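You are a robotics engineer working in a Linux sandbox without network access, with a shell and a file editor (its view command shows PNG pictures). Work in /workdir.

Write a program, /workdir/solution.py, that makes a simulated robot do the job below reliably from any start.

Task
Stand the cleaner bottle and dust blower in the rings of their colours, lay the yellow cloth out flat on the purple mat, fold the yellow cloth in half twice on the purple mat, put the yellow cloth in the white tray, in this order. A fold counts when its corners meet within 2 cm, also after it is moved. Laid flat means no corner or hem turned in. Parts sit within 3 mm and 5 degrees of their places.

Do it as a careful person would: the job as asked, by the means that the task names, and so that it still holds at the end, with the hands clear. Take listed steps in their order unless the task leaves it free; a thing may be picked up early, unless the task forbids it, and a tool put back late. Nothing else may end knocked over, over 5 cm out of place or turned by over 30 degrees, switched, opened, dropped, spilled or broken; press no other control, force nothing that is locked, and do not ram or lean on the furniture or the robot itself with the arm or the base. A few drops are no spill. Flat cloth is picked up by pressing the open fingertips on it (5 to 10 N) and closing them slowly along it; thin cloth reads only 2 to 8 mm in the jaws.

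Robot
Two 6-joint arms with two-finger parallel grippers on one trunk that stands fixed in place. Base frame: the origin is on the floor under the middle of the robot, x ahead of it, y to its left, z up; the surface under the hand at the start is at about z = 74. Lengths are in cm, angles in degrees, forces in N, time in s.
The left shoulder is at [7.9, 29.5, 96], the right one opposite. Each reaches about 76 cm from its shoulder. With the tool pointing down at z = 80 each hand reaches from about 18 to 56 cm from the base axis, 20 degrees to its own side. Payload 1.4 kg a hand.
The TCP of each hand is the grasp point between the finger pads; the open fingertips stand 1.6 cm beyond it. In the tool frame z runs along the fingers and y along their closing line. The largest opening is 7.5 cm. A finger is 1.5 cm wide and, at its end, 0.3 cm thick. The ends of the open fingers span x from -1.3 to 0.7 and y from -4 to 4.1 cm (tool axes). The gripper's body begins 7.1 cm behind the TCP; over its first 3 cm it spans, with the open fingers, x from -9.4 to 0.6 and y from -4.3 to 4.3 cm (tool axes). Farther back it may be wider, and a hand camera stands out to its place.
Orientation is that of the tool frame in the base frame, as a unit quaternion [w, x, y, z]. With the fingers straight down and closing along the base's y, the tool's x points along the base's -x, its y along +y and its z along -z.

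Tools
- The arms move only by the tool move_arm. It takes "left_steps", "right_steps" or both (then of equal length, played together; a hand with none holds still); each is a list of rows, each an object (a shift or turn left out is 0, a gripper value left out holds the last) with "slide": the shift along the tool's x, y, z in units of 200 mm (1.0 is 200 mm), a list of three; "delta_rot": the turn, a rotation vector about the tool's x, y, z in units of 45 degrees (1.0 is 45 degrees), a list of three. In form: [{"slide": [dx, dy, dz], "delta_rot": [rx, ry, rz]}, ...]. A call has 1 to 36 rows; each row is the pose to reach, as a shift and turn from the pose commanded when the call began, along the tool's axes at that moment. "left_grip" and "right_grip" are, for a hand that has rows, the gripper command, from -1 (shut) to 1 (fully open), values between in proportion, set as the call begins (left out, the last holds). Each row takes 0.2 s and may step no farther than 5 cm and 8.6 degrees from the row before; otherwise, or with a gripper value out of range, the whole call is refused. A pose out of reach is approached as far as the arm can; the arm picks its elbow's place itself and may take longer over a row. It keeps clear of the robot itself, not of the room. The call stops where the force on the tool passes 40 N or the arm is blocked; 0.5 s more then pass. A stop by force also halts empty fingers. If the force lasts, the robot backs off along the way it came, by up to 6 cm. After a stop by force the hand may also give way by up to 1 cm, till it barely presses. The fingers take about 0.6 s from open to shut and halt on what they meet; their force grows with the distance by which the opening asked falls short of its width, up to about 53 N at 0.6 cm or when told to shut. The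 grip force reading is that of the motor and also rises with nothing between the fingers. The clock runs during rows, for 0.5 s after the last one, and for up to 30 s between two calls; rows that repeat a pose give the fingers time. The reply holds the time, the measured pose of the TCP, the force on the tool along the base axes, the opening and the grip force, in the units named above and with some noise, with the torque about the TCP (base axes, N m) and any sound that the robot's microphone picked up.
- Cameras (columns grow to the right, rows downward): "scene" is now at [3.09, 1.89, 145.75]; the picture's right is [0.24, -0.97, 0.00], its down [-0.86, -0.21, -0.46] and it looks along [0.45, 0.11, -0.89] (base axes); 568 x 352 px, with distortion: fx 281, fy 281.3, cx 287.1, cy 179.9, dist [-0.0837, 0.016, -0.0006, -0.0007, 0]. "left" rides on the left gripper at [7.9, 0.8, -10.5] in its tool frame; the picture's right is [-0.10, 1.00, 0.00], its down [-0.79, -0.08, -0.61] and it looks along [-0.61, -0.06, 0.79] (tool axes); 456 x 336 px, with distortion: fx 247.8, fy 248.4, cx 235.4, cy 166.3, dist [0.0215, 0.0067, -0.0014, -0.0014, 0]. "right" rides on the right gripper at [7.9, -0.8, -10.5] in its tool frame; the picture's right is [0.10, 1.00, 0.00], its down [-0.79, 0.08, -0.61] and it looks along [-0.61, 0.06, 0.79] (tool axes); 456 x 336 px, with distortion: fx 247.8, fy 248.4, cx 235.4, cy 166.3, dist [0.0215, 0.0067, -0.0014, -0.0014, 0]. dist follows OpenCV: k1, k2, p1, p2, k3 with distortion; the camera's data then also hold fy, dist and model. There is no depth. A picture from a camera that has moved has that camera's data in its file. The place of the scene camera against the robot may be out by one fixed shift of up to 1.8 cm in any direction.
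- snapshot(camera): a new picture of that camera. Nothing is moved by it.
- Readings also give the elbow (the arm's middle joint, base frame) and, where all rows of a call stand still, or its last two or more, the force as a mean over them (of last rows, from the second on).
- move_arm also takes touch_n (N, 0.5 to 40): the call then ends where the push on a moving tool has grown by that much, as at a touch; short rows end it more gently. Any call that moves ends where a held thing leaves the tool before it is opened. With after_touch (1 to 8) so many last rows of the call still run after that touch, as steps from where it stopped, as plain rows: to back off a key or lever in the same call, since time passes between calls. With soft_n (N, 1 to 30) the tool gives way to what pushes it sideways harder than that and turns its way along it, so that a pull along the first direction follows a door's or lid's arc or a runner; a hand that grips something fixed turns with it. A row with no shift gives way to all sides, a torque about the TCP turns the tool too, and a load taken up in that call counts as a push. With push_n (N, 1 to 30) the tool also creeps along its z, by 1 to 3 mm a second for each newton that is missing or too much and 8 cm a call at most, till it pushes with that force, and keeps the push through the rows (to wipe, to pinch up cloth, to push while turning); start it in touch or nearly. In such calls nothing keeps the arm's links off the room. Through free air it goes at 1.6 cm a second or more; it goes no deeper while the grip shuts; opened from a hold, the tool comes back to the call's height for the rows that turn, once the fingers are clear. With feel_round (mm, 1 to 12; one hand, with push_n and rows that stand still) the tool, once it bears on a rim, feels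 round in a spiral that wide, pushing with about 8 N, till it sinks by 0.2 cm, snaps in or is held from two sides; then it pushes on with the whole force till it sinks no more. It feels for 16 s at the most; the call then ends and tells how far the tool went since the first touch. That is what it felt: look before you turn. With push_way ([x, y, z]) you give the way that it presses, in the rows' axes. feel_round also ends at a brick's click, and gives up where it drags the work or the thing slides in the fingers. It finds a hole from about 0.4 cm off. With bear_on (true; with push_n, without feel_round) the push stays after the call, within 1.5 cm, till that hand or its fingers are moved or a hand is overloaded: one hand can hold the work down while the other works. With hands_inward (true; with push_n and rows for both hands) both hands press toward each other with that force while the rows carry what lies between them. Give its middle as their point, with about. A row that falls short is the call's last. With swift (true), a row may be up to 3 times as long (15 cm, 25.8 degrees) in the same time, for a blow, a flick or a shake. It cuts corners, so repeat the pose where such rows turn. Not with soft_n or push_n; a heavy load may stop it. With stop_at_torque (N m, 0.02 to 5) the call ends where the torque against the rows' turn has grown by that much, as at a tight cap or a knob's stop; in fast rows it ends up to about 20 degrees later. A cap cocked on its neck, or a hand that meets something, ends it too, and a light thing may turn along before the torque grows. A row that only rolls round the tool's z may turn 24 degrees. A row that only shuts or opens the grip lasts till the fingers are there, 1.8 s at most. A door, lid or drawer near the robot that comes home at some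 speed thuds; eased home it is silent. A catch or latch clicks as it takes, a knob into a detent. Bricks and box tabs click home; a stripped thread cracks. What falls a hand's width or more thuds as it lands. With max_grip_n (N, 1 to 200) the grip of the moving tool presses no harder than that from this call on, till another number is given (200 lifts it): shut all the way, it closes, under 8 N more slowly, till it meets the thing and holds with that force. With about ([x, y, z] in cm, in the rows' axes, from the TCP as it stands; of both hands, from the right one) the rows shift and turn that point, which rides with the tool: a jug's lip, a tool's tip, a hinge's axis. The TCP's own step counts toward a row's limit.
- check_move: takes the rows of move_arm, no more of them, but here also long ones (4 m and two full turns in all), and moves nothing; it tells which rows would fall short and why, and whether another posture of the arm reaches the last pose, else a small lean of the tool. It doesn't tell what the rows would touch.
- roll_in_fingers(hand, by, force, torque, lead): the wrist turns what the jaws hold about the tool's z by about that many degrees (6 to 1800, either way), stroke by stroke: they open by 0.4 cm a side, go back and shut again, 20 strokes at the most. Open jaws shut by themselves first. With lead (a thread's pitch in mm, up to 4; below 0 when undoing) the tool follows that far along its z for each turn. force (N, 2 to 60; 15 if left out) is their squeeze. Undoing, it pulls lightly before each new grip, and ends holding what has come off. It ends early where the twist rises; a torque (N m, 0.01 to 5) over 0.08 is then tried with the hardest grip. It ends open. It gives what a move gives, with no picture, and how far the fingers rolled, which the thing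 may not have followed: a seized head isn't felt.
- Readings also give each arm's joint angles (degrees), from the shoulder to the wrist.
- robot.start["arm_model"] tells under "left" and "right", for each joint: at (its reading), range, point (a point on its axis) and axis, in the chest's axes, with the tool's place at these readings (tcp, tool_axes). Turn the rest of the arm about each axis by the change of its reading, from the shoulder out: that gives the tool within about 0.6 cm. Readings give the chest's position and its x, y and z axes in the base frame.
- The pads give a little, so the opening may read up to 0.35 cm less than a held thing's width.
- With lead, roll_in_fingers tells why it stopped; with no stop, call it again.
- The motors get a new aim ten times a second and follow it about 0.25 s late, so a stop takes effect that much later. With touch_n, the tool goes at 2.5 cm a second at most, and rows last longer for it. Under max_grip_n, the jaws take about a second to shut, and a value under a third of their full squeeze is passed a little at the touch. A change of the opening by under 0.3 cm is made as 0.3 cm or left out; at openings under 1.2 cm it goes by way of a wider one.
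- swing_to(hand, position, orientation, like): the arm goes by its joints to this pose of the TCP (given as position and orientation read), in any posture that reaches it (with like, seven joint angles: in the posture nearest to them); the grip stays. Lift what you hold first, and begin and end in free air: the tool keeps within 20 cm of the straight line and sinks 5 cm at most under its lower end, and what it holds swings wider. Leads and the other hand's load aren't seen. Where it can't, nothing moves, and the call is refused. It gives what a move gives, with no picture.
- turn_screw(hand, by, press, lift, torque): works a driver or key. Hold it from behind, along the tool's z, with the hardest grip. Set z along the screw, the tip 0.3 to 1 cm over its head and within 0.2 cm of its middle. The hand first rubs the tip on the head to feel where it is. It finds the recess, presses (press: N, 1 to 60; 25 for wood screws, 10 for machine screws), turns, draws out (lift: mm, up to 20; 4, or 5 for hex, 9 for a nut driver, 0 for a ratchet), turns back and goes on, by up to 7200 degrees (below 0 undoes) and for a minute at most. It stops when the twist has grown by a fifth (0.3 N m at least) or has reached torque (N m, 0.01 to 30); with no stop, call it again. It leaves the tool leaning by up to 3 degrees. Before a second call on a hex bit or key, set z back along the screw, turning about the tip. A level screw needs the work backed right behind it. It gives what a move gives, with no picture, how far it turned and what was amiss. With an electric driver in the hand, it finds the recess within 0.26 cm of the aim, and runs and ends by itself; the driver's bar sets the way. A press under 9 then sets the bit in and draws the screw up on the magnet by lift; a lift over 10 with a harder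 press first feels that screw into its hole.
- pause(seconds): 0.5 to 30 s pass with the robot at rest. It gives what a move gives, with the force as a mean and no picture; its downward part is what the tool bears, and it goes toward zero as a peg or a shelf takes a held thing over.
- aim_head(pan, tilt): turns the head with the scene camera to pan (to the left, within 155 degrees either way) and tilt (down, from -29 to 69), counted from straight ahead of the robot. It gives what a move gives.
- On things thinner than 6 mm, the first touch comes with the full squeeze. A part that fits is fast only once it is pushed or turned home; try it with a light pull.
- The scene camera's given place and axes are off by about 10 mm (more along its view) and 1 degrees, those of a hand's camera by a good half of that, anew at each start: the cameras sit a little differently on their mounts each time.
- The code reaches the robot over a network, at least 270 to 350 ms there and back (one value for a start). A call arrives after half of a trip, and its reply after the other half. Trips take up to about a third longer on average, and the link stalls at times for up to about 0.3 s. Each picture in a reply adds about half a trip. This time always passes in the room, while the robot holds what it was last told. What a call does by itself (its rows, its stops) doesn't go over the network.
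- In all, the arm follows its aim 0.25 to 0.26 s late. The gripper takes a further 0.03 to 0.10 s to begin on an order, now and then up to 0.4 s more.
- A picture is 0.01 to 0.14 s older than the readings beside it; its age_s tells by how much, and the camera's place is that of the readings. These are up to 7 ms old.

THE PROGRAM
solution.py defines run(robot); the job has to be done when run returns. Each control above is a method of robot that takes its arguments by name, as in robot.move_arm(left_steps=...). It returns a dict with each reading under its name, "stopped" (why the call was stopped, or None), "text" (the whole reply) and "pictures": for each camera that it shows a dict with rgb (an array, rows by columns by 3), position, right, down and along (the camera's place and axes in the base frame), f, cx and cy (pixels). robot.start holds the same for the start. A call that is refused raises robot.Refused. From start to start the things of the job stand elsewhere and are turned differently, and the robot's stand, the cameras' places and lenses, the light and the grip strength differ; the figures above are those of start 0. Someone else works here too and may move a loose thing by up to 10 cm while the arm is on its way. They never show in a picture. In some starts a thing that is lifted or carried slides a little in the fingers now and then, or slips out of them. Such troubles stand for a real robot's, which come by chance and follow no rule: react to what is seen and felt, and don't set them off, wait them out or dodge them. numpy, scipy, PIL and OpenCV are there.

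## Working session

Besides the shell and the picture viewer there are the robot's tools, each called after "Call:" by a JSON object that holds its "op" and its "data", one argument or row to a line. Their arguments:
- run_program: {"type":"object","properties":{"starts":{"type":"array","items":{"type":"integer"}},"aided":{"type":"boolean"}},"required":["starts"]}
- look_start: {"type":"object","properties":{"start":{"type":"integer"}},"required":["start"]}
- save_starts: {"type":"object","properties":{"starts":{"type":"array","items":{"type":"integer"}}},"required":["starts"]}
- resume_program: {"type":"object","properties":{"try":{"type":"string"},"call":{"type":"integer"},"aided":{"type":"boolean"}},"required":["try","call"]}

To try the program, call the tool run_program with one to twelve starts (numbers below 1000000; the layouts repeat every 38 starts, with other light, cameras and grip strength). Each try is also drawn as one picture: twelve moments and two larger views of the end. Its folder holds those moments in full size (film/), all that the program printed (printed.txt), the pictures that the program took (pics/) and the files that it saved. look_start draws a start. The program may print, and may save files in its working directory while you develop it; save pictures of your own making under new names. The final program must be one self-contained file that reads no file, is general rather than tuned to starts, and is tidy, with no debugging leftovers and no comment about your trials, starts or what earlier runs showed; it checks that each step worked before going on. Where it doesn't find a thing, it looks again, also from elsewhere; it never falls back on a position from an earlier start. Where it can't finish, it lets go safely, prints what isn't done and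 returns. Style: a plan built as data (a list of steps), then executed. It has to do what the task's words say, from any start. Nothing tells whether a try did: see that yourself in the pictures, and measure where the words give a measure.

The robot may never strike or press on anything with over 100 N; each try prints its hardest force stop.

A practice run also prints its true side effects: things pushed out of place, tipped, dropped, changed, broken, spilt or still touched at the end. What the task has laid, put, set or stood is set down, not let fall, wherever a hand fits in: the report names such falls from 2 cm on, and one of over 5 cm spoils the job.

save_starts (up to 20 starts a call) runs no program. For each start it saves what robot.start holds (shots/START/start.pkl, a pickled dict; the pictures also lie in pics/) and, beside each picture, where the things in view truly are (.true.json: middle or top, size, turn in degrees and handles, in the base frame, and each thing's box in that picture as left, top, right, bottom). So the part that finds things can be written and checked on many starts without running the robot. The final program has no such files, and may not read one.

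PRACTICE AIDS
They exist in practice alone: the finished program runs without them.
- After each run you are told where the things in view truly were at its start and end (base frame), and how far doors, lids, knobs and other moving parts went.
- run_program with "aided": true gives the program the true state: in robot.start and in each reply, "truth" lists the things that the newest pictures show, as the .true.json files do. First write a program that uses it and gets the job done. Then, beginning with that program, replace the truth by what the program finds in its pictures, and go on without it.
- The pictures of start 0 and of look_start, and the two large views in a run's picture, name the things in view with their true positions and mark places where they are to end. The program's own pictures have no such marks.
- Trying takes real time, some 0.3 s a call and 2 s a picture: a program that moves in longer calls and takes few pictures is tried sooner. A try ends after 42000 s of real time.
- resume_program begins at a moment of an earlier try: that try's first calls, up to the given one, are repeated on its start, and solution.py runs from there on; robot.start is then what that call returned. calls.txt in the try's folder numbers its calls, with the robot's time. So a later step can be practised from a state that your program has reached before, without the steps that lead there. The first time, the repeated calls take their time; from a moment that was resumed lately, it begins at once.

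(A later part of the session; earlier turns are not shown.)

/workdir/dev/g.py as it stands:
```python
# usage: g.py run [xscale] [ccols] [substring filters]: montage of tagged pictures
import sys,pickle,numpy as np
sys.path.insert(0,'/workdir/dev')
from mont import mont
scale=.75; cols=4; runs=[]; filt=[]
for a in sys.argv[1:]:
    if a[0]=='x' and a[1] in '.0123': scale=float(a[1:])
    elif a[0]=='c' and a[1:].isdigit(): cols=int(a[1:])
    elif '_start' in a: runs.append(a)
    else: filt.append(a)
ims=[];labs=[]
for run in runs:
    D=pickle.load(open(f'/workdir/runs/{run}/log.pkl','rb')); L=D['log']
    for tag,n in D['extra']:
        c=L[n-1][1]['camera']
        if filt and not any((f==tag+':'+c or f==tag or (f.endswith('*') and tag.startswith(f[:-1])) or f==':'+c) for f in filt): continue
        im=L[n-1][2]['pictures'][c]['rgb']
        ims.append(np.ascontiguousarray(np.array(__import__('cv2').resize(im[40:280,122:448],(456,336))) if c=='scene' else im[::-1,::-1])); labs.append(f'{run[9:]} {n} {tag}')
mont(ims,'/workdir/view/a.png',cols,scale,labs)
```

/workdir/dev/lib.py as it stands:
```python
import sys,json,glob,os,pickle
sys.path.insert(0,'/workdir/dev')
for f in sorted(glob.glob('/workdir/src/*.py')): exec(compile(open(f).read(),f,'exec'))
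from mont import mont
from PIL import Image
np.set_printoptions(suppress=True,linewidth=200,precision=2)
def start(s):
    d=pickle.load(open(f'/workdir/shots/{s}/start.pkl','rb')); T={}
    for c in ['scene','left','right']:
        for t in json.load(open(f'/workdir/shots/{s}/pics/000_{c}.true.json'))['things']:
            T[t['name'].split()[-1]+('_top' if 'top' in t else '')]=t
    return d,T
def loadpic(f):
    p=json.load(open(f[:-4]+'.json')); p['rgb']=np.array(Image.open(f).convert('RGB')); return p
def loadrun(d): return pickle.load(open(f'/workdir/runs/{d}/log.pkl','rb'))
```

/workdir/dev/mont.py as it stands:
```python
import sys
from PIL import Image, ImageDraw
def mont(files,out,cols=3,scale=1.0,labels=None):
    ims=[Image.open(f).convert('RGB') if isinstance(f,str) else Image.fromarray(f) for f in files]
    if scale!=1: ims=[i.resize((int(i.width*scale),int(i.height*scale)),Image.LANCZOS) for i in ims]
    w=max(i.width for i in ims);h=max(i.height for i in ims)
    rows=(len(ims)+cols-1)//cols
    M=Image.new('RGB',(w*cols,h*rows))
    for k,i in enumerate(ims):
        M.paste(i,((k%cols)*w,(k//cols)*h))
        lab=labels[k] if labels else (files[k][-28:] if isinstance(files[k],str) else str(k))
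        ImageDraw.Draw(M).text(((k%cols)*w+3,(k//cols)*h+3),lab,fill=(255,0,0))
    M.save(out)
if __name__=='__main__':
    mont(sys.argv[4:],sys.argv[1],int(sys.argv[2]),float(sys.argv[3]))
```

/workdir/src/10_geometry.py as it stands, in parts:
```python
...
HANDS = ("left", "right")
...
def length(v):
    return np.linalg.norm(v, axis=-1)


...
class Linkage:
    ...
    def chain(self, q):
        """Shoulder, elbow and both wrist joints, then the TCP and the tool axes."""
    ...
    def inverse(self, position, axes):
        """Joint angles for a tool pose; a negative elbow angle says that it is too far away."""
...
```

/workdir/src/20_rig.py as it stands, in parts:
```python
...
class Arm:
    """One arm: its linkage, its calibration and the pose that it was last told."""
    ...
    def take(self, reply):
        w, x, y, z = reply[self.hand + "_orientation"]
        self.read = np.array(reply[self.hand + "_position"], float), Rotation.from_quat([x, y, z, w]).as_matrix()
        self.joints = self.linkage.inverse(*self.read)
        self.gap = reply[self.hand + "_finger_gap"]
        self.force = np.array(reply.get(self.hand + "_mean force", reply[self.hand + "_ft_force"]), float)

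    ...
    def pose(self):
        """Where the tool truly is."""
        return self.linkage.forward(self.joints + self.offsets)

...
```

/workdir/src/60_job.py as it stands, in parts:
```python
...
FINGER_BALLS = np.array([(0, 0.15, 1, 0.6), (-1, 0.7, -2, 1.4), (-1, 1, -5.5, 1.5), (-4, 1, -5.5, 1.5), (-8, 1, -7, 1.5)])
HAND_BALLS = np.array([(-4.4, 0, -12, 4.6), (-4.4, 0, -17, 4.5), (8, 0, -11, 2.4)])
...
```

```bash
cd /workdir; cut -c1-220 runs/025_start0/dbg.txt | grep -v '<c>'; python dev/g.py 025_start0 x.7 c5 flat hem_middle held hang laid fold1 fold2 packet trouble
```

```text
[7]   <flat> t=353 open 0.99 top 0.7 (24.7 22.1 0.1) (60.1 21.5 0.2) (60.1 -13.7 0.4) (24.4 -13.5 0.6) sides [35.4 35.2 35.7 35.6]
[7] flat share 1.011 sides [35.1 34.9 34.9 35.5] diag [49.4 49.9] ang [98, 94, 98, 94] dev -0.3/0.0 -0.5/0.1 -0.3/0.0 -0.4/0.0
[9] hem left [59.77 21.41] [24.88 21.99] close [ 0.51 -0.19] [-0.04 -0.23] len 35.4
[9] slack left 43.61062930445672
[11] hem right [ 24.82 -13.54] [ 59.94 -13.47] close [-0.72  0.32] [-0.11 -0.13] len 35.7
[11] slack right 52.078975967219336
[15] pressed both [(np.float64(0.1), array([-0.01, -0.01]), array([ 0.34, -0.43,  8.4 ])), (np.float64(-0.19), array([-0.04, -0.07]), array([-0.24,  0.14,  7.39]))]
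[18] closed [0.23, 0.25] moved (3.8 0.8) (-1.4 -0.1) (-1.9 -0.5) (1.5 0.8)
[23]   <hang> t=386 open 0.12 top 21.0 (38.6 27.1 5.3) (42.1 27.8 3.9) (66.9 2.6 4.2) (64.3 2.6 3.5) sides [ 3.9 35.4  2.7 35.6]
[23]    margin left -5.2 at [25.    8.18 75.  ]
[23]    margin right -3.8 at [ 49.   -14.18  75.  ]
[24]    REACH right hand row 25 (row 25: joint 4, 6 at its end (1 is at the shoulder); short by 0.9 cm and 1.0 degrees)
[24] TROUBLE the cloth did not come along
[25]   <trouble> t=392 open 0.47 top 5.3 (36.5 24.4 0.5) (39.7 25.3 0.1) (65.5 1.2 0.3) (64.2 1.7 0.1) sides [ 3.3 35.3  1.4 35.9]
```

View /workdir/view/a.png

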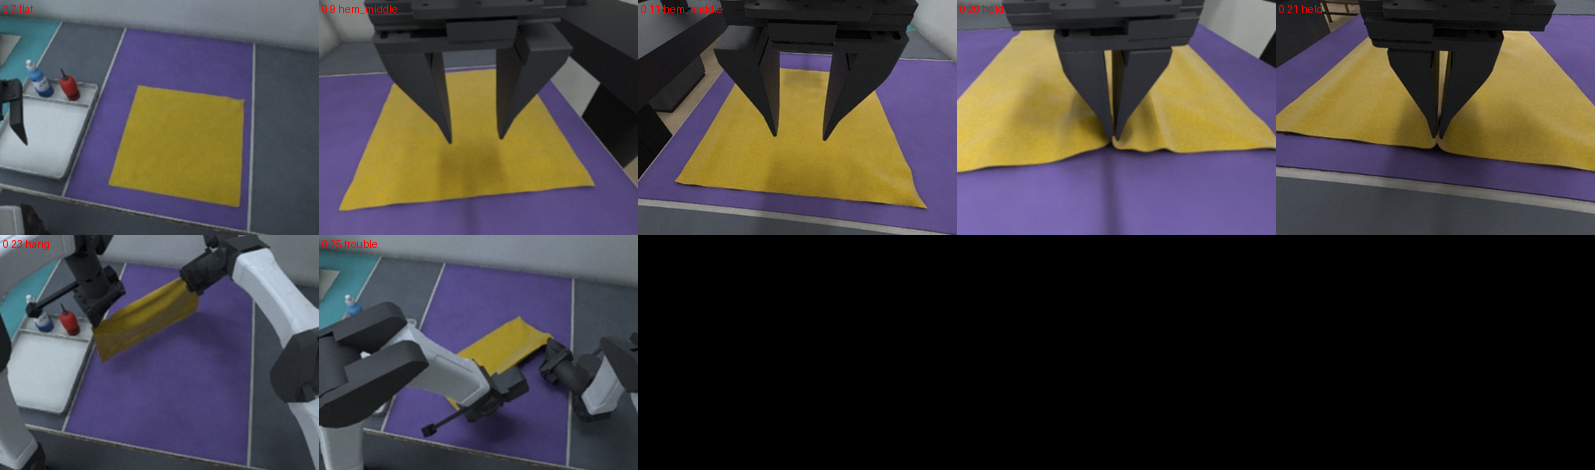

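```bash
cd /workdir && python - <<'EOF'
exec(open('/workdir/dev/lib.py').read())
for run in ('024_start0','025_start0','023_start0'):
    D=loadrun(run); t=0; prev=None
    for i,(n,k,r,dt) in enumerate(D['log'],1):
        if 't' not in r: continue
        if 'push_n' in k and ('left_grip' in k or 'right_grip' in k):
            h='left' if 'left_grip' in k else 'right'
            print(run,i,k['push_n'],k[h+'_steps'],'%.1f s'%(r['t']-t),prev[h+'_finger_gap'],'->',r[h+'_finger_gap'],r[h+'_finger_force'],'moved',np.array(r[h+'_position'])-prev[h+'_position'],[x for x in r if x not in prev])
        t=r['t']; prev=r if 'left_position' in r else prev
EOF
```

```text
024_start0 7 6 8 7.2 s 7.5 -> 0.36 11.0 moved [-0.11  0.26 -0.02] []
024_start0 15 6 8 2.9 s 0.35 -> 7.46 0.1 moved [ 0.22 -1.05  0.21] []
024_start0 24 12 8 7.2 s 7.49 -> 0.37 16.9 moved [-0.07 -0.02 -0.01] []
024_start0 32 12 8 3.0 s 0.36 -> 7.43 0.0 moved [ 0.28 -1.66  0.29] []
024_start0 40 12 8 7.2 s 5.0 -> 0.26 6.4 moved [-0.09  0.27 -0.31] []
024_start0 48 12 8 2.7 s 0.19 -> 4.92 0.1 moved [ 0.29 -1.47  0.11] []
024_start0 56 6 8 7.3 s 4.97 -> 0.34 9.7 moved [ 0.42 -0.15 -0.06] []
024_start0 64 6 8 2.7 s 0.32 -> 4.98 0.1 moved [ 0.37 -0.43 -0.02] []
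024_start0 72 3 8 4.5 s 7.48 -> 0.3 52.4 moved [-0.04 -0.08  0.  ] []
024_start0 80 3 8 2.8 s 0.3 -> 7.45 0.2 moved [ 0.12 -0.79  0.13] []
024_start0 88 6 8 7.2 s 4.98 -> 0.28 22.3 moved [0.01 0.   0.02] []
024_start0 96 6 8 2.6 s 0.28 -> 5.02 0.1 moved [ 0.17 -0.72  0.1 ] []
025_start0 4 5 9 2.6 s 0.19 -> 3.94 0.1 moved [-3.54 -0.01  0.18] []
025_start0 17 6 8 7.7 s 3.79 -> 0.23 18.5 moved [-0.06  0.   -0.03] []
023_start0 11 6 8 7.2 s 3.8 -> 0.25 19.2 moved [ 0.28 -0.01  0.  ] []
023_start0 18 6 8 7.2 s 3.8 -> 0.25 9.2 moved [ 0.09 -0.06 -0.02] []
023_start0 36 6 8 7.2 s 4.99 -> 0.24 8.8 moved [-0.14  0.24  0.02] []
```

```bash
cd /workdir && cat > /tmp/cl.py <<'EOF'
exec(open('/workdir/dev/lib.py').read())
def balls(arm, pose, gap):
    J = arm.linkage.chain(arm.linkage.inverse(*pose))[0]
    f = FINGER_BALLS + [0, gap / 2, 0, 0]; b = np.vstack([f, f * [1, -1, 1, 1], HAND_BALLS])
    names = ['f%d' % i for i in range(5)] * 2 + ['body', 'body2', 'cam']
    out = [np.c_[pose[0] + b[:, :3] @ pose[1].T, b[:, 3]]]
    for nm, a, c, r, n in (('upper', J[0], J[1], 5, 6), ('fore', J[1], J[2], 4.5, 7), ('link', J[2], J[3], 4, 3)):
        out.append(np.c_[np.linspace(a, c, n), np.full(n, r)]); names += [nm + str(i) for i in range(n)]
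    return np.vstack(out), names
rows = []
for run in sorted(glob.glob('/workdir/runs/0[12]*')):
    try: D = pickle.load(open(run + '/log.pkl', 'rb'))
    except Exception: continue
    if 'arm_model' not in D['start']: continue
    arms = {h: Arm(h, D['start']) for h in HANDS}
    for i, (n, k, r, dt) in enumerate(D['log'], 1):
        if 'left_position' not in r: continue
        for a in arms.values(): a.take(r)
        (A, na), (B, nb) = [balls(a, a.read, a.gap) for a in arms.values()]
        d = length(A[:, None, :3] - B[None, :, :3]) - A[:, 3:] - B[:, 3]; u, v = np.unravel_index(d.argmin(), d.shape)
        bad = any('meet the other' in str(x) for x in r.values() if isinstance(x, str))
        if bad or d.min() < 4: print(run[-11:], i, 'REFUSED' if bad else 'ok', '%.1f' % d.min(), na[u], nb[v])
a = arms['left']; print(a.linkage.wrist, a.linkage.link, a.linkage.upper, a.linkage.fore, a.linkage.base, a.linkage.shoulder)
EOF
python /tmp/cl.py
```

```text
/012_start0 10 ok 1.4 fore5 f0
/012_start0 11 ok 1.4 fore5 f0
/012_start0 13 ok 1.4 fore5 f0
/012_start0 14 ok 1.4 fore5 f0
/012_start0 15 ok 3.6 fore4 f0
/012_start0 17 ok 2.2 fore5 f0
/016_start0 38 REFUSED 3.0 body2 f4
/016_start0 39 REFUSED 3.0 body2 f4
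/016_start0 41 REFUSED 2.9 body2 f4
/016_start0 42 ok 2.9 body2 f4
/016_start0 43 ok 3.1 body2 f4
/016_start0 45 ok 3.3 body2 f4
/016_start0 48 ok 3.8 f4 f4
/016_start0 51 REFUSED 2.6 f4 f4
/016_start0 53 ok 2.2 f4 f4
/016_start0 54 ok 2.4 f4 f4
/018_start0 126 REFUSED 3.9 body2 fore4
/018_start0 128 REFUSED 3.8 body2 fore4
/018_start0 129 ok 3.8 body2 fore4
/018_start0 130 REFUSED 3.8 body2 fore4
/018_start0 178 REFUSED 3.5 f4 f4
/018_start0 181 ok 2.6 f4 f4
/018_start0 182 ok 2.8 f4 f4
/018_start1 328 REFUSED 6.7 cam upper3
/018_start1 330 REFUSED 6.9 cam upper3
/018_start2 207 ok 2.4 f4 f4
/018_start2 208 ok 2.2 f4 f4
/018_start2 209 ok 2.1 f4 f4
/018_start2 210 ok 3.6 f4 f4
/018_start2 211 ok 3.7 f4 f4
/022_start0 18 REFUSED 5.0 fore5 body2
[ -4.4   -0.   -16.63] 7.403482016957606 26.40407165571249 25.223588166634812 [ 6.01 30.  ] [ 2.01 96.01]
```

```bash
cd /workdir && ls && wc -l src/*.py dev/*.py && cat dev/b.sh && ls runs | tail -20
```

```text
__pycache__
dev
pics
runs
shots
solution.py
src
start0
view
   228 src/10_geometry.py
   115 src/20_rig.py
   176 src/30_survey.py
   173 src/40_things.py
    82 src/50_sheet.py
   168 src/60_job.py
   301 src/70_stand.py
   234 src/80_cloth.py
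    64 dev/base.py
    70 dev/calib.py
    30 dev/calib2.py
    25 dev/cam.py
    75 dev/cl.py
    38 dev/e1.py
    22 dev/e10.py
    30 dev/e11.py
    47 dev/e12.py
    46 dev/e13.py
    13 dev/e14.py
    12 dev/e15.py
    27 dev/e2.py
    15 dev/e3.py
    35 dev/e4.py
    38 dev/e5.py
    14 dev/e6.py
    25 dev/e7.py
    26 dev/e8.py
    26 dev/e9.py
    19 dev/g.py
    91 dev/hooks.py
    27 dev/kin.py
    15 dev/lib.py
    15 dev/mont.py
    14 dev/p.py
    26 dev/replay.py
    21 dev/t.py
    22 dev/t2.py
    22 dev/top.py
   119 dev/x.py
  2546 total
#!/bin/bash
cd /workdir; cat src/*.py dev/hooks.py dev/x.py dev/$1.py > solution.py; python -m py_compile solution.py && echo built
011_start7
012_start0
013_start0
014_start0
015_start0
016_start0
017_start0
018_start0
018_start1
018_start2
018_start3
018_start5
018_start7
019_start0
020_start0
021_start0
022_start0
023_start0
024_start0
025_start0
```

```bash
cd /workdir && cat src/10_geometry.py src/20_rig.py
```

```text
import math

import cv2
import numpy as np
from scipy.spatial.transform import Rotation

HANDS = ("left", "right")
UP = np.array([0.0, 0.0, 1.0])
FINGERS_DOWN = np.diag([-1.0, 1.0, -1.0])
TIP = 1.6             # the fingertips stand this far beyond the TCP
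JAWS = 7.5            # largest opening

# Hue and its leeway, range of saturation, range of brightness.
COLOURS = {"purple": (266, 30, (0.2, 1), (0.1, 1)), "yellow": (48, 17, (0.28, 1), (0.06, 1)),
           "red": (2, 20, (0.4, 1), (0.08, 1)), "blue": (214, 21, (0.33, 1), (0.1, 1)),
           "pale": (0, 180, (0, 0.27), (0.25, 1)), "black": (0, 180, (0, 1), (0, 0.27))}


class Trouble(Exception):
    """A step cannot be finished."""


class Setback(Exception):
    """One attempt at a step has failed."""


# ---------------------------------------------------------------- geometry

def turn(vector):
    """Rotation matrix of a rotation vector in degrees."""
    return Rotation.from_rotvec(np.array(vector, float), degrees=True).as_matrix()


def turn_of(matrix):
    return Rotation.from_matrix(matrix).as_rotvec(degrees=True)


def unit(v):
    v = np.asarray(v, float)
    return v / (np.linalg.norm(v, axis=-1, keepdims=True) + 1e-12)


def length(v):
    return np.linalg.norm(v, axis=-1)


def heading(degrees):
    return np.array([math.cos(math.radians(degrees)), math.sin(math.radians(degrees))])


def bearing(v):
    return math.degrees(math.atan2(v[1], v[0]))


def wrap(degrees, period=360.0):
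    return (degrees + period / 2) % period - period / 2


def left_of(v):
    v = np.asarray(v, float)
    return np.stack([-v[..., 1], v[..., 0]], -1)


def at(xy, z):
    xy = np.asarray(xy, float)[..., :2]
    return np.concatenate([xy, np.broadcast_to(z, xy.shape[:-1])[..., None]], -1)


def facing(yaw, lean=0.0, roll=0.0):
    """Tool axes with the camera looking along yaw and the fingers leaning that way from straight down."""
    return turn([0, 0, yaw]) @ turn([0, -lean, 0]) @ FINGERS_DOWN @ turn([0, 0, roll])


def other(hand):
    return HANDS[hand == "left"]


class Linkage:
    """Closed-form kinematics of one arm, with its lengths taken from the arm model."""

    JOINTS = [0, 1, 3, 4, 5, 6]

    def __init__(self, model, chest):
        points = np.array(model["point"], float)[self.JOINTS] + chest
        axes = unit(np.array(model["axis"], float)[self.JOINTS])
        self.limits = np.array(model["range"], float)[self.JOINTS]
        self.base = points[0, :2]
        self.sign = np.sign(axes[0, 2])
        self.shoulder = np.array([length(points[1, :2] - self.base), points[1, 2]])
        self.upper = length(points[2] - points[1])
        self.fore = length(points[3] - points[2])
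        reading = np.array(model["at"], float)[self.JOINTS]
        out = at(heading(self.sign * reading[0]), 0)
        forearm = points[3] - points[2]
        self.crook = reading[1] + reading[2] - math.degrees(math.atan2(forearm @ out, forearm[2]))
        wrist = points[4] + axes[4] * ((points[3] - points[4]) @ axes[4])
        self.link = length(wrist - points[3])
        self.wrist = np.array(model["tool_axes"], float) @ (wrist - chest - model["tcp"])

    def chain(self, q):
        """Shoulder, elbow and both wrist joints, then the TCP and the tool axes."""
        yaw = self.sign * q[0]
        out = at(heading(yaw), 0)
        joints = [at(self.base, self.shoulder[1]) + out * self.shoulder[0]]
        pitch = q[1] + q[2] + q[3]
        for size, angle in ((self.upper, q[1]), (self.fore, q[1] + q[2] - self.crook), (self.link, pitch)):
            joints.append(joints[-1] + size * (out * math.sin(math.radians(angle)) + UP * math.cos(math.radians(angle))))
        first, second, third = turn([[0, 0, yaw], [0, pitch - 180, 0], [self.sign * (90 - q[4]), 0, 0]])
        axes = first @ second @ third @ FINGERS_DOWN @ turn([0, 0, self.sign * q[5]])
        return np.array(joints), joints[-1] - axes @ self.wrist, axes

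    def forward(self, q):
        return self.chain(q)[1:]

    def inverse(self, position, axes):
        """Joint angles for a tool pose; a negative elbow angle says that it is too far away."""
        wrist = position + axes @ self.wrist
        yaw = bearing(wrist[:2] - self.base)
        out = at(heading(yaw), 0)
        along = axes[:, 2]
        pitch = math.atan2(along @ out, along[2]) % (2 * math.pi)
        swing = math.degrees(math.asin(np.clip(along[:2] @ left_of(out), -1, 1)))
        r = length(wrist[:2] - self.base) - self.shoulder[0] - self.link * math.sin(pitch)
        z = wrist[2] - self.shoulder[1] - self.link * math.cos(pitch)
        cosine = (r * r + z * z - self.upper ** 2 - self.fore ** 2) / (2 * self.upper * self.fore)
        bend = math.acos(min(max(cosine, -1), 1))
        shoulder = math.degrees(math.atan2(r, z) - math.atan2(self.fore * math.sin(bend), self.upper + self.fore * math.cos(bend)))
        elbow = math.degrees(bend) + self.crook - 200 * max(cosine - 1, 0)
        back = out * math.cos(pitch) - UP * math.sin(pitch)
        roll = math.degrees(math.atan2(-(back @ axes[:, 1]), back @ axes[:, 0]))
        return np.array([self.sign * yaw, shoulder, elbow, math.degrees(pitch) - shoulder - elbow,
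                         90 - self.sign * swing, self.sign * roll])

    def slack(self, q):
        """Degrees left before a joint ends or the elbow is straight."""
        return min((q - self.limits[:, 0]).min(), (self.limits[:, 1] - q).min(), q[2] - self.crook - 12)


class View:
    """A picture with its camera: projects points of the room and casts rays through pixels."""

    def __init__(self, picture):
        self.rgb = np.asarray(picture["rgb"])
        self.given = (np.array(picture["position"], float),
                      Rotation.from_matrix(np.array([picture[k] for k in ("right", "down", "along")], float).T).as_matrix())
        self.position, self.axes = self.given
        self.focal = picture["f"]
        self.lens = np.array([[picture["f"], 0, picture["cx"]], [0, picture.get("fy", picture["f"]), picture["cy"]], [0, 0, 1.0]])
        self.distortion = np.array(picture.get("dist", np.zeros(5)), float)
        self.smooth = cv2.GaussianBlur(self.rgb.astype(np.float32), (0, 0), 0.7)
        self.hue, self.saturation, self.value = cv2.split(cv2.cvtColor(self.smooth / 255, cv2.COLOR_RGB2HSV))
        self.colours = {}

    def project(self, points):
        local = (np.asarray(points, float) - self.position) @ self.axes
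        x, y = np.moveaxis(local[..., :2] / np.maximum(local[..., 2:], 1e-3), -1, 0)
        r2 = np.minimum(x * x + y * y, 2.5)
        k1, k2, p1, p2, k3 = self.distortion
        gain = 1 + r2 * (k1 + r2 * (k2 + r2 * k3))
        u = x * gain + 2 * p1 * x * y + p2 * (r2 + 2 * x * x)
        v = y * gain + p1 * (r2 + 2 * y * y) + 2 * p2 * x * y
        return np.stack([u, v], -1) * self.lens.diagonal()[:2] + self.lens[:2, 2]

    def local_rays(self, pixels):
        pixels = np.asarray(pixels, float)
        if not pixels.size:
            return np.zeros((0, 3))
        flat = cv2.undistortPointsIter(pixels.reshape(-1, 1, 2), self.lens, self.distortion, None, None,
                                       (cv2.TERM_CRITERIA_COUNT, 12, 0))
        return unit(at(flat.reshape(pixels.shape), 1.0))

    def rays(self, pixels):
        return self.local_rays(pixels) @ self.axes.T

    def on_plane(self, pixels, z):
        rays = self.rays(pixels)
        return self.position + rays * ((z - self.position[2]) / np.minimum(rays[..., 2:], -1e-3))

    def shows(self, pixels, margin=2):
        height, width = self.hue.shape
        return np.all((pixels >= margin) & (pixels <= np.array([width, height]) - 1 - margin), -1)

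    def colour(self, name):
        """Which pixels have a named colour."""
        if name not in self.colours:
            hue, width, saturation, value = COLOURS[name]
            self.colours[name] = ((np.abs(wrap(self.hue - hue)) <= width) & (self.saturation >= saturation[0]) &
                                  (self.saturation <= saturation[1]) & (self.value >= value[0]) & (self.value <= value[1]))
        return self.colours[name]


def sample(image, pixels):
    """Values of an image between its pixels; zero outside of it."""
    spots = np.asarray(pixels, np.float32)
    rows = spots.reshape(-1, spots.shape[-2] if spots.ndim > 1 else 1, 2)
    if not rows.size:
        return np.zeros(spots.shape[:-1] + image.shape[2:])
    return cv2.remap(np.asarray(image, np.float32), rows, None, cv2.INTER_LINEAR).reshape(spots.shape[:-1] + image.shape[2:])


def outlines(mask, least=100):
    found = cv2.findContours(mask.astype(np.uint8), cv2.RETR_EXTERNAL, cv2.CHAIN_APPROX_NONE)[0]
    return sorted((c[:, 0].astype(float) for c in found if cv2.contourArea(c) >= least), key=len, reverse=True)


def outward(outline, span=3):
    """Unit normals of a closed outline."""
    normals = unit(left_of(np.roll(outline, -span, 0) - np.roll(outline, span, 0)))
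    return -normals * np.sign(cv2.contourArea(outline.astype(np.float32), True))


def steepest(image, pixels, normals, reach):
    """Where a grey image rises most along each normal, or a coloured one changes most, and by how much a pixel."""
    steps = np.arange(-reach - 0.5, reach + 0.51, 0.25)
    values = sample(image, pixels[:, None] + steps[:, None] * normals[:, None])
    rise = values[:, 4:] - values[:, :-4]
    if rise.ndim == 3:
        rise = length(rise)
    peak = rise.max(1)
    near = np.abs(np.arange(rise.shape[1]) - rise.argmax(1)[:, None]) < 8
    weight = np.clip(rise - 0.7 * peak[:, None], 0, None) * near
    return pixels + normals * (weight @ steps[2:-2] / (weight.sum(1) + 1e-9))[:, None], peak


def grid(reach, step):
    """Points of a square grid round the origin."""
    ticks = np.arange(-reach, reach + step / 2, step)
    return np.stack(np.meshgrid(ticks, ticks, indexing="ij"), -1).reshape(-1, 2)


# ---------------------------------------------------------------- the robot

class Arm:
    """One arm: its linkage, its calibration and the pose that it was last told."""

    def __init__(self, hand, start):
        self.hand = hand
        self.linkage = Linkage(start["arm_model"][hand], np.array(start["chest position"], float))
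        self.offsets = np.zeros(6)
        self.take(start)
        self.told = self.read
        self.adrift = False

    def take(self, reply):
        w, x, y, z = reply[self.hand + "_orientation"]
        self.read = np.array(reply[self.hand + "_position"], float), Rotation.from_quat([x, y, z, w]).as_matrix()
        self.joints = self.linkage.inverse(*self.read)
        self.gap = reply[self.hand + "_finger_gap"]
        self.force = np.array(reply.get(self.hand + "_mean force", reply[self.hand + "_ft_force"]), float)

    @property
    def pose(self):
        """Where the tool truly is."""
        return self.linkage.forward(self.joints + self.offsets)

    @property
    def goal(self):
        """Where the tool would truly be if it had followed its last command exactly."""
        return self.linkage.forward(self.linkage.inverse(*self.told) + self.offsets)

    def command_for(self, pose):
        q = self.linkage.inverse(*pose)
        if q[2] <= self.linkage.crook:
            return pose
        return self.linkage.forward(q - self.offsets)

    def slack(self, pose):
        return self.linkage.slack(self.linkage.inverse(*pose) - self.offsets)

    def bearing_to(self, point):
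        return bearing(np.asarray(point)[:2] - self.linkage.base)


def between(a, b, share):
    return a[0] + (b[0] - a[0]) * share, a[1] @ turn(turn_of(a[1].T @ b[1]) * share)


def shifted(pose, shift):
    return pose[0] + shift, pose[1]


def in_steps(starts, legs, step, twist=7.5):
    """Cuts the legs of a way into steps; a leg holds one pose for each hand."""
    rows = []
    for leg in legs:
        count = max(max(length(b[0] - a[0]) / step, length(turn_of(a[1].T @ b[1])) / twist) for a, b in zip(starts, leg))
        count = max(1, math.ceil(count))
        rows += [[between(a, b, (i + 1) / count) for a, b in zip(starts, leg)] for i in range(count)]
        starts = leg
    return rows


class Rig:
    """The robot, moved by true poses in the base frame."""

    def __init__(self, robot):
        self.robot = robot
        self.arms = {hand: Arm(hand, robot.start) for hand in HANDS}

    def call(self, name, **arguments):
        reply = getattr(self.robot, name)(**arguments)
        if "left_position" in reply:
            for arm in self.arms.values():
                arm.take(reply)
        return reply

    def move(self, ways, step=3.5, hold=0, opening=None, exact=False, **options):
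        """Moves the hands through their way points, step cm a row; says whether they got through.

        With exact, the command makes up for how far each hand now rests off its last command."""
        arms = [self.arms[hand] for hand in ways]
        ways = [way if isinstance(way, list) else [way] for way in ways.values()]
        if exact:
            ways = [[shifted(pose, np.clip(arm.goal[0] - arm.pose[0], -1, 1)) for pose in way] for arm, way in zip(arms, ways)]
        rows = in_steps([arm.goal for arm in arms], zip(*ways), step)
        rows = [[arm.command_for(pose) for arm, pose in zip(arms, row)] for row in rows + rows[-1:] * hold]
        rows = in_steps([arm.told for arm in arms], rows, 4.9, 8.4)
        for first in range(0, len(rows), 36):
            part = rows[first:first + 36]
            arguments = dict(options)
            for arm, poses in zip(arms, zip(*part)):
                position, axes = arm.told
                arguments[arm.hand + "_steps"] = [{"slide": ((p - position) @ axes / 20).round(6).tolist(),
                                                   "delta_rot": (turn_of(axes.T @ a) / 45).round(6).tolist()} for p, a in poses]
                if opening is not None:
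                    arguments[arm.hand + "_grip"] = 2 * opening / JAWS - 1
            reply = self.call("move_arm", **arguments)
            yielding = "push_n" in options or "soft_n" in options
            short = bool(reply["stopped"])
            for arm, pose in zip(arms, part[-1]):
                short |= not yielding and (length(arm.read[0] - pose[0]) > 2.5 or length(turn_of(arm.read[1].T @ pose[1])) > 8)
            for arm, pose in zip(arms, part[-1]):
                arm.told = arm.read if short or yielding or arm.adrift else pose
                arm.adrift = short or yielding
            if short:
                return False
        return True

    def grip(self, hands, opening, **options):
        """Opens or shuts fingers with the hands at rest."""
        for hand in hands:
            options.update({hand + "_steps": [{}], hand + "_grip": 2 * opening / JAWS - 1})
        self.call("move_arm", **options)
```

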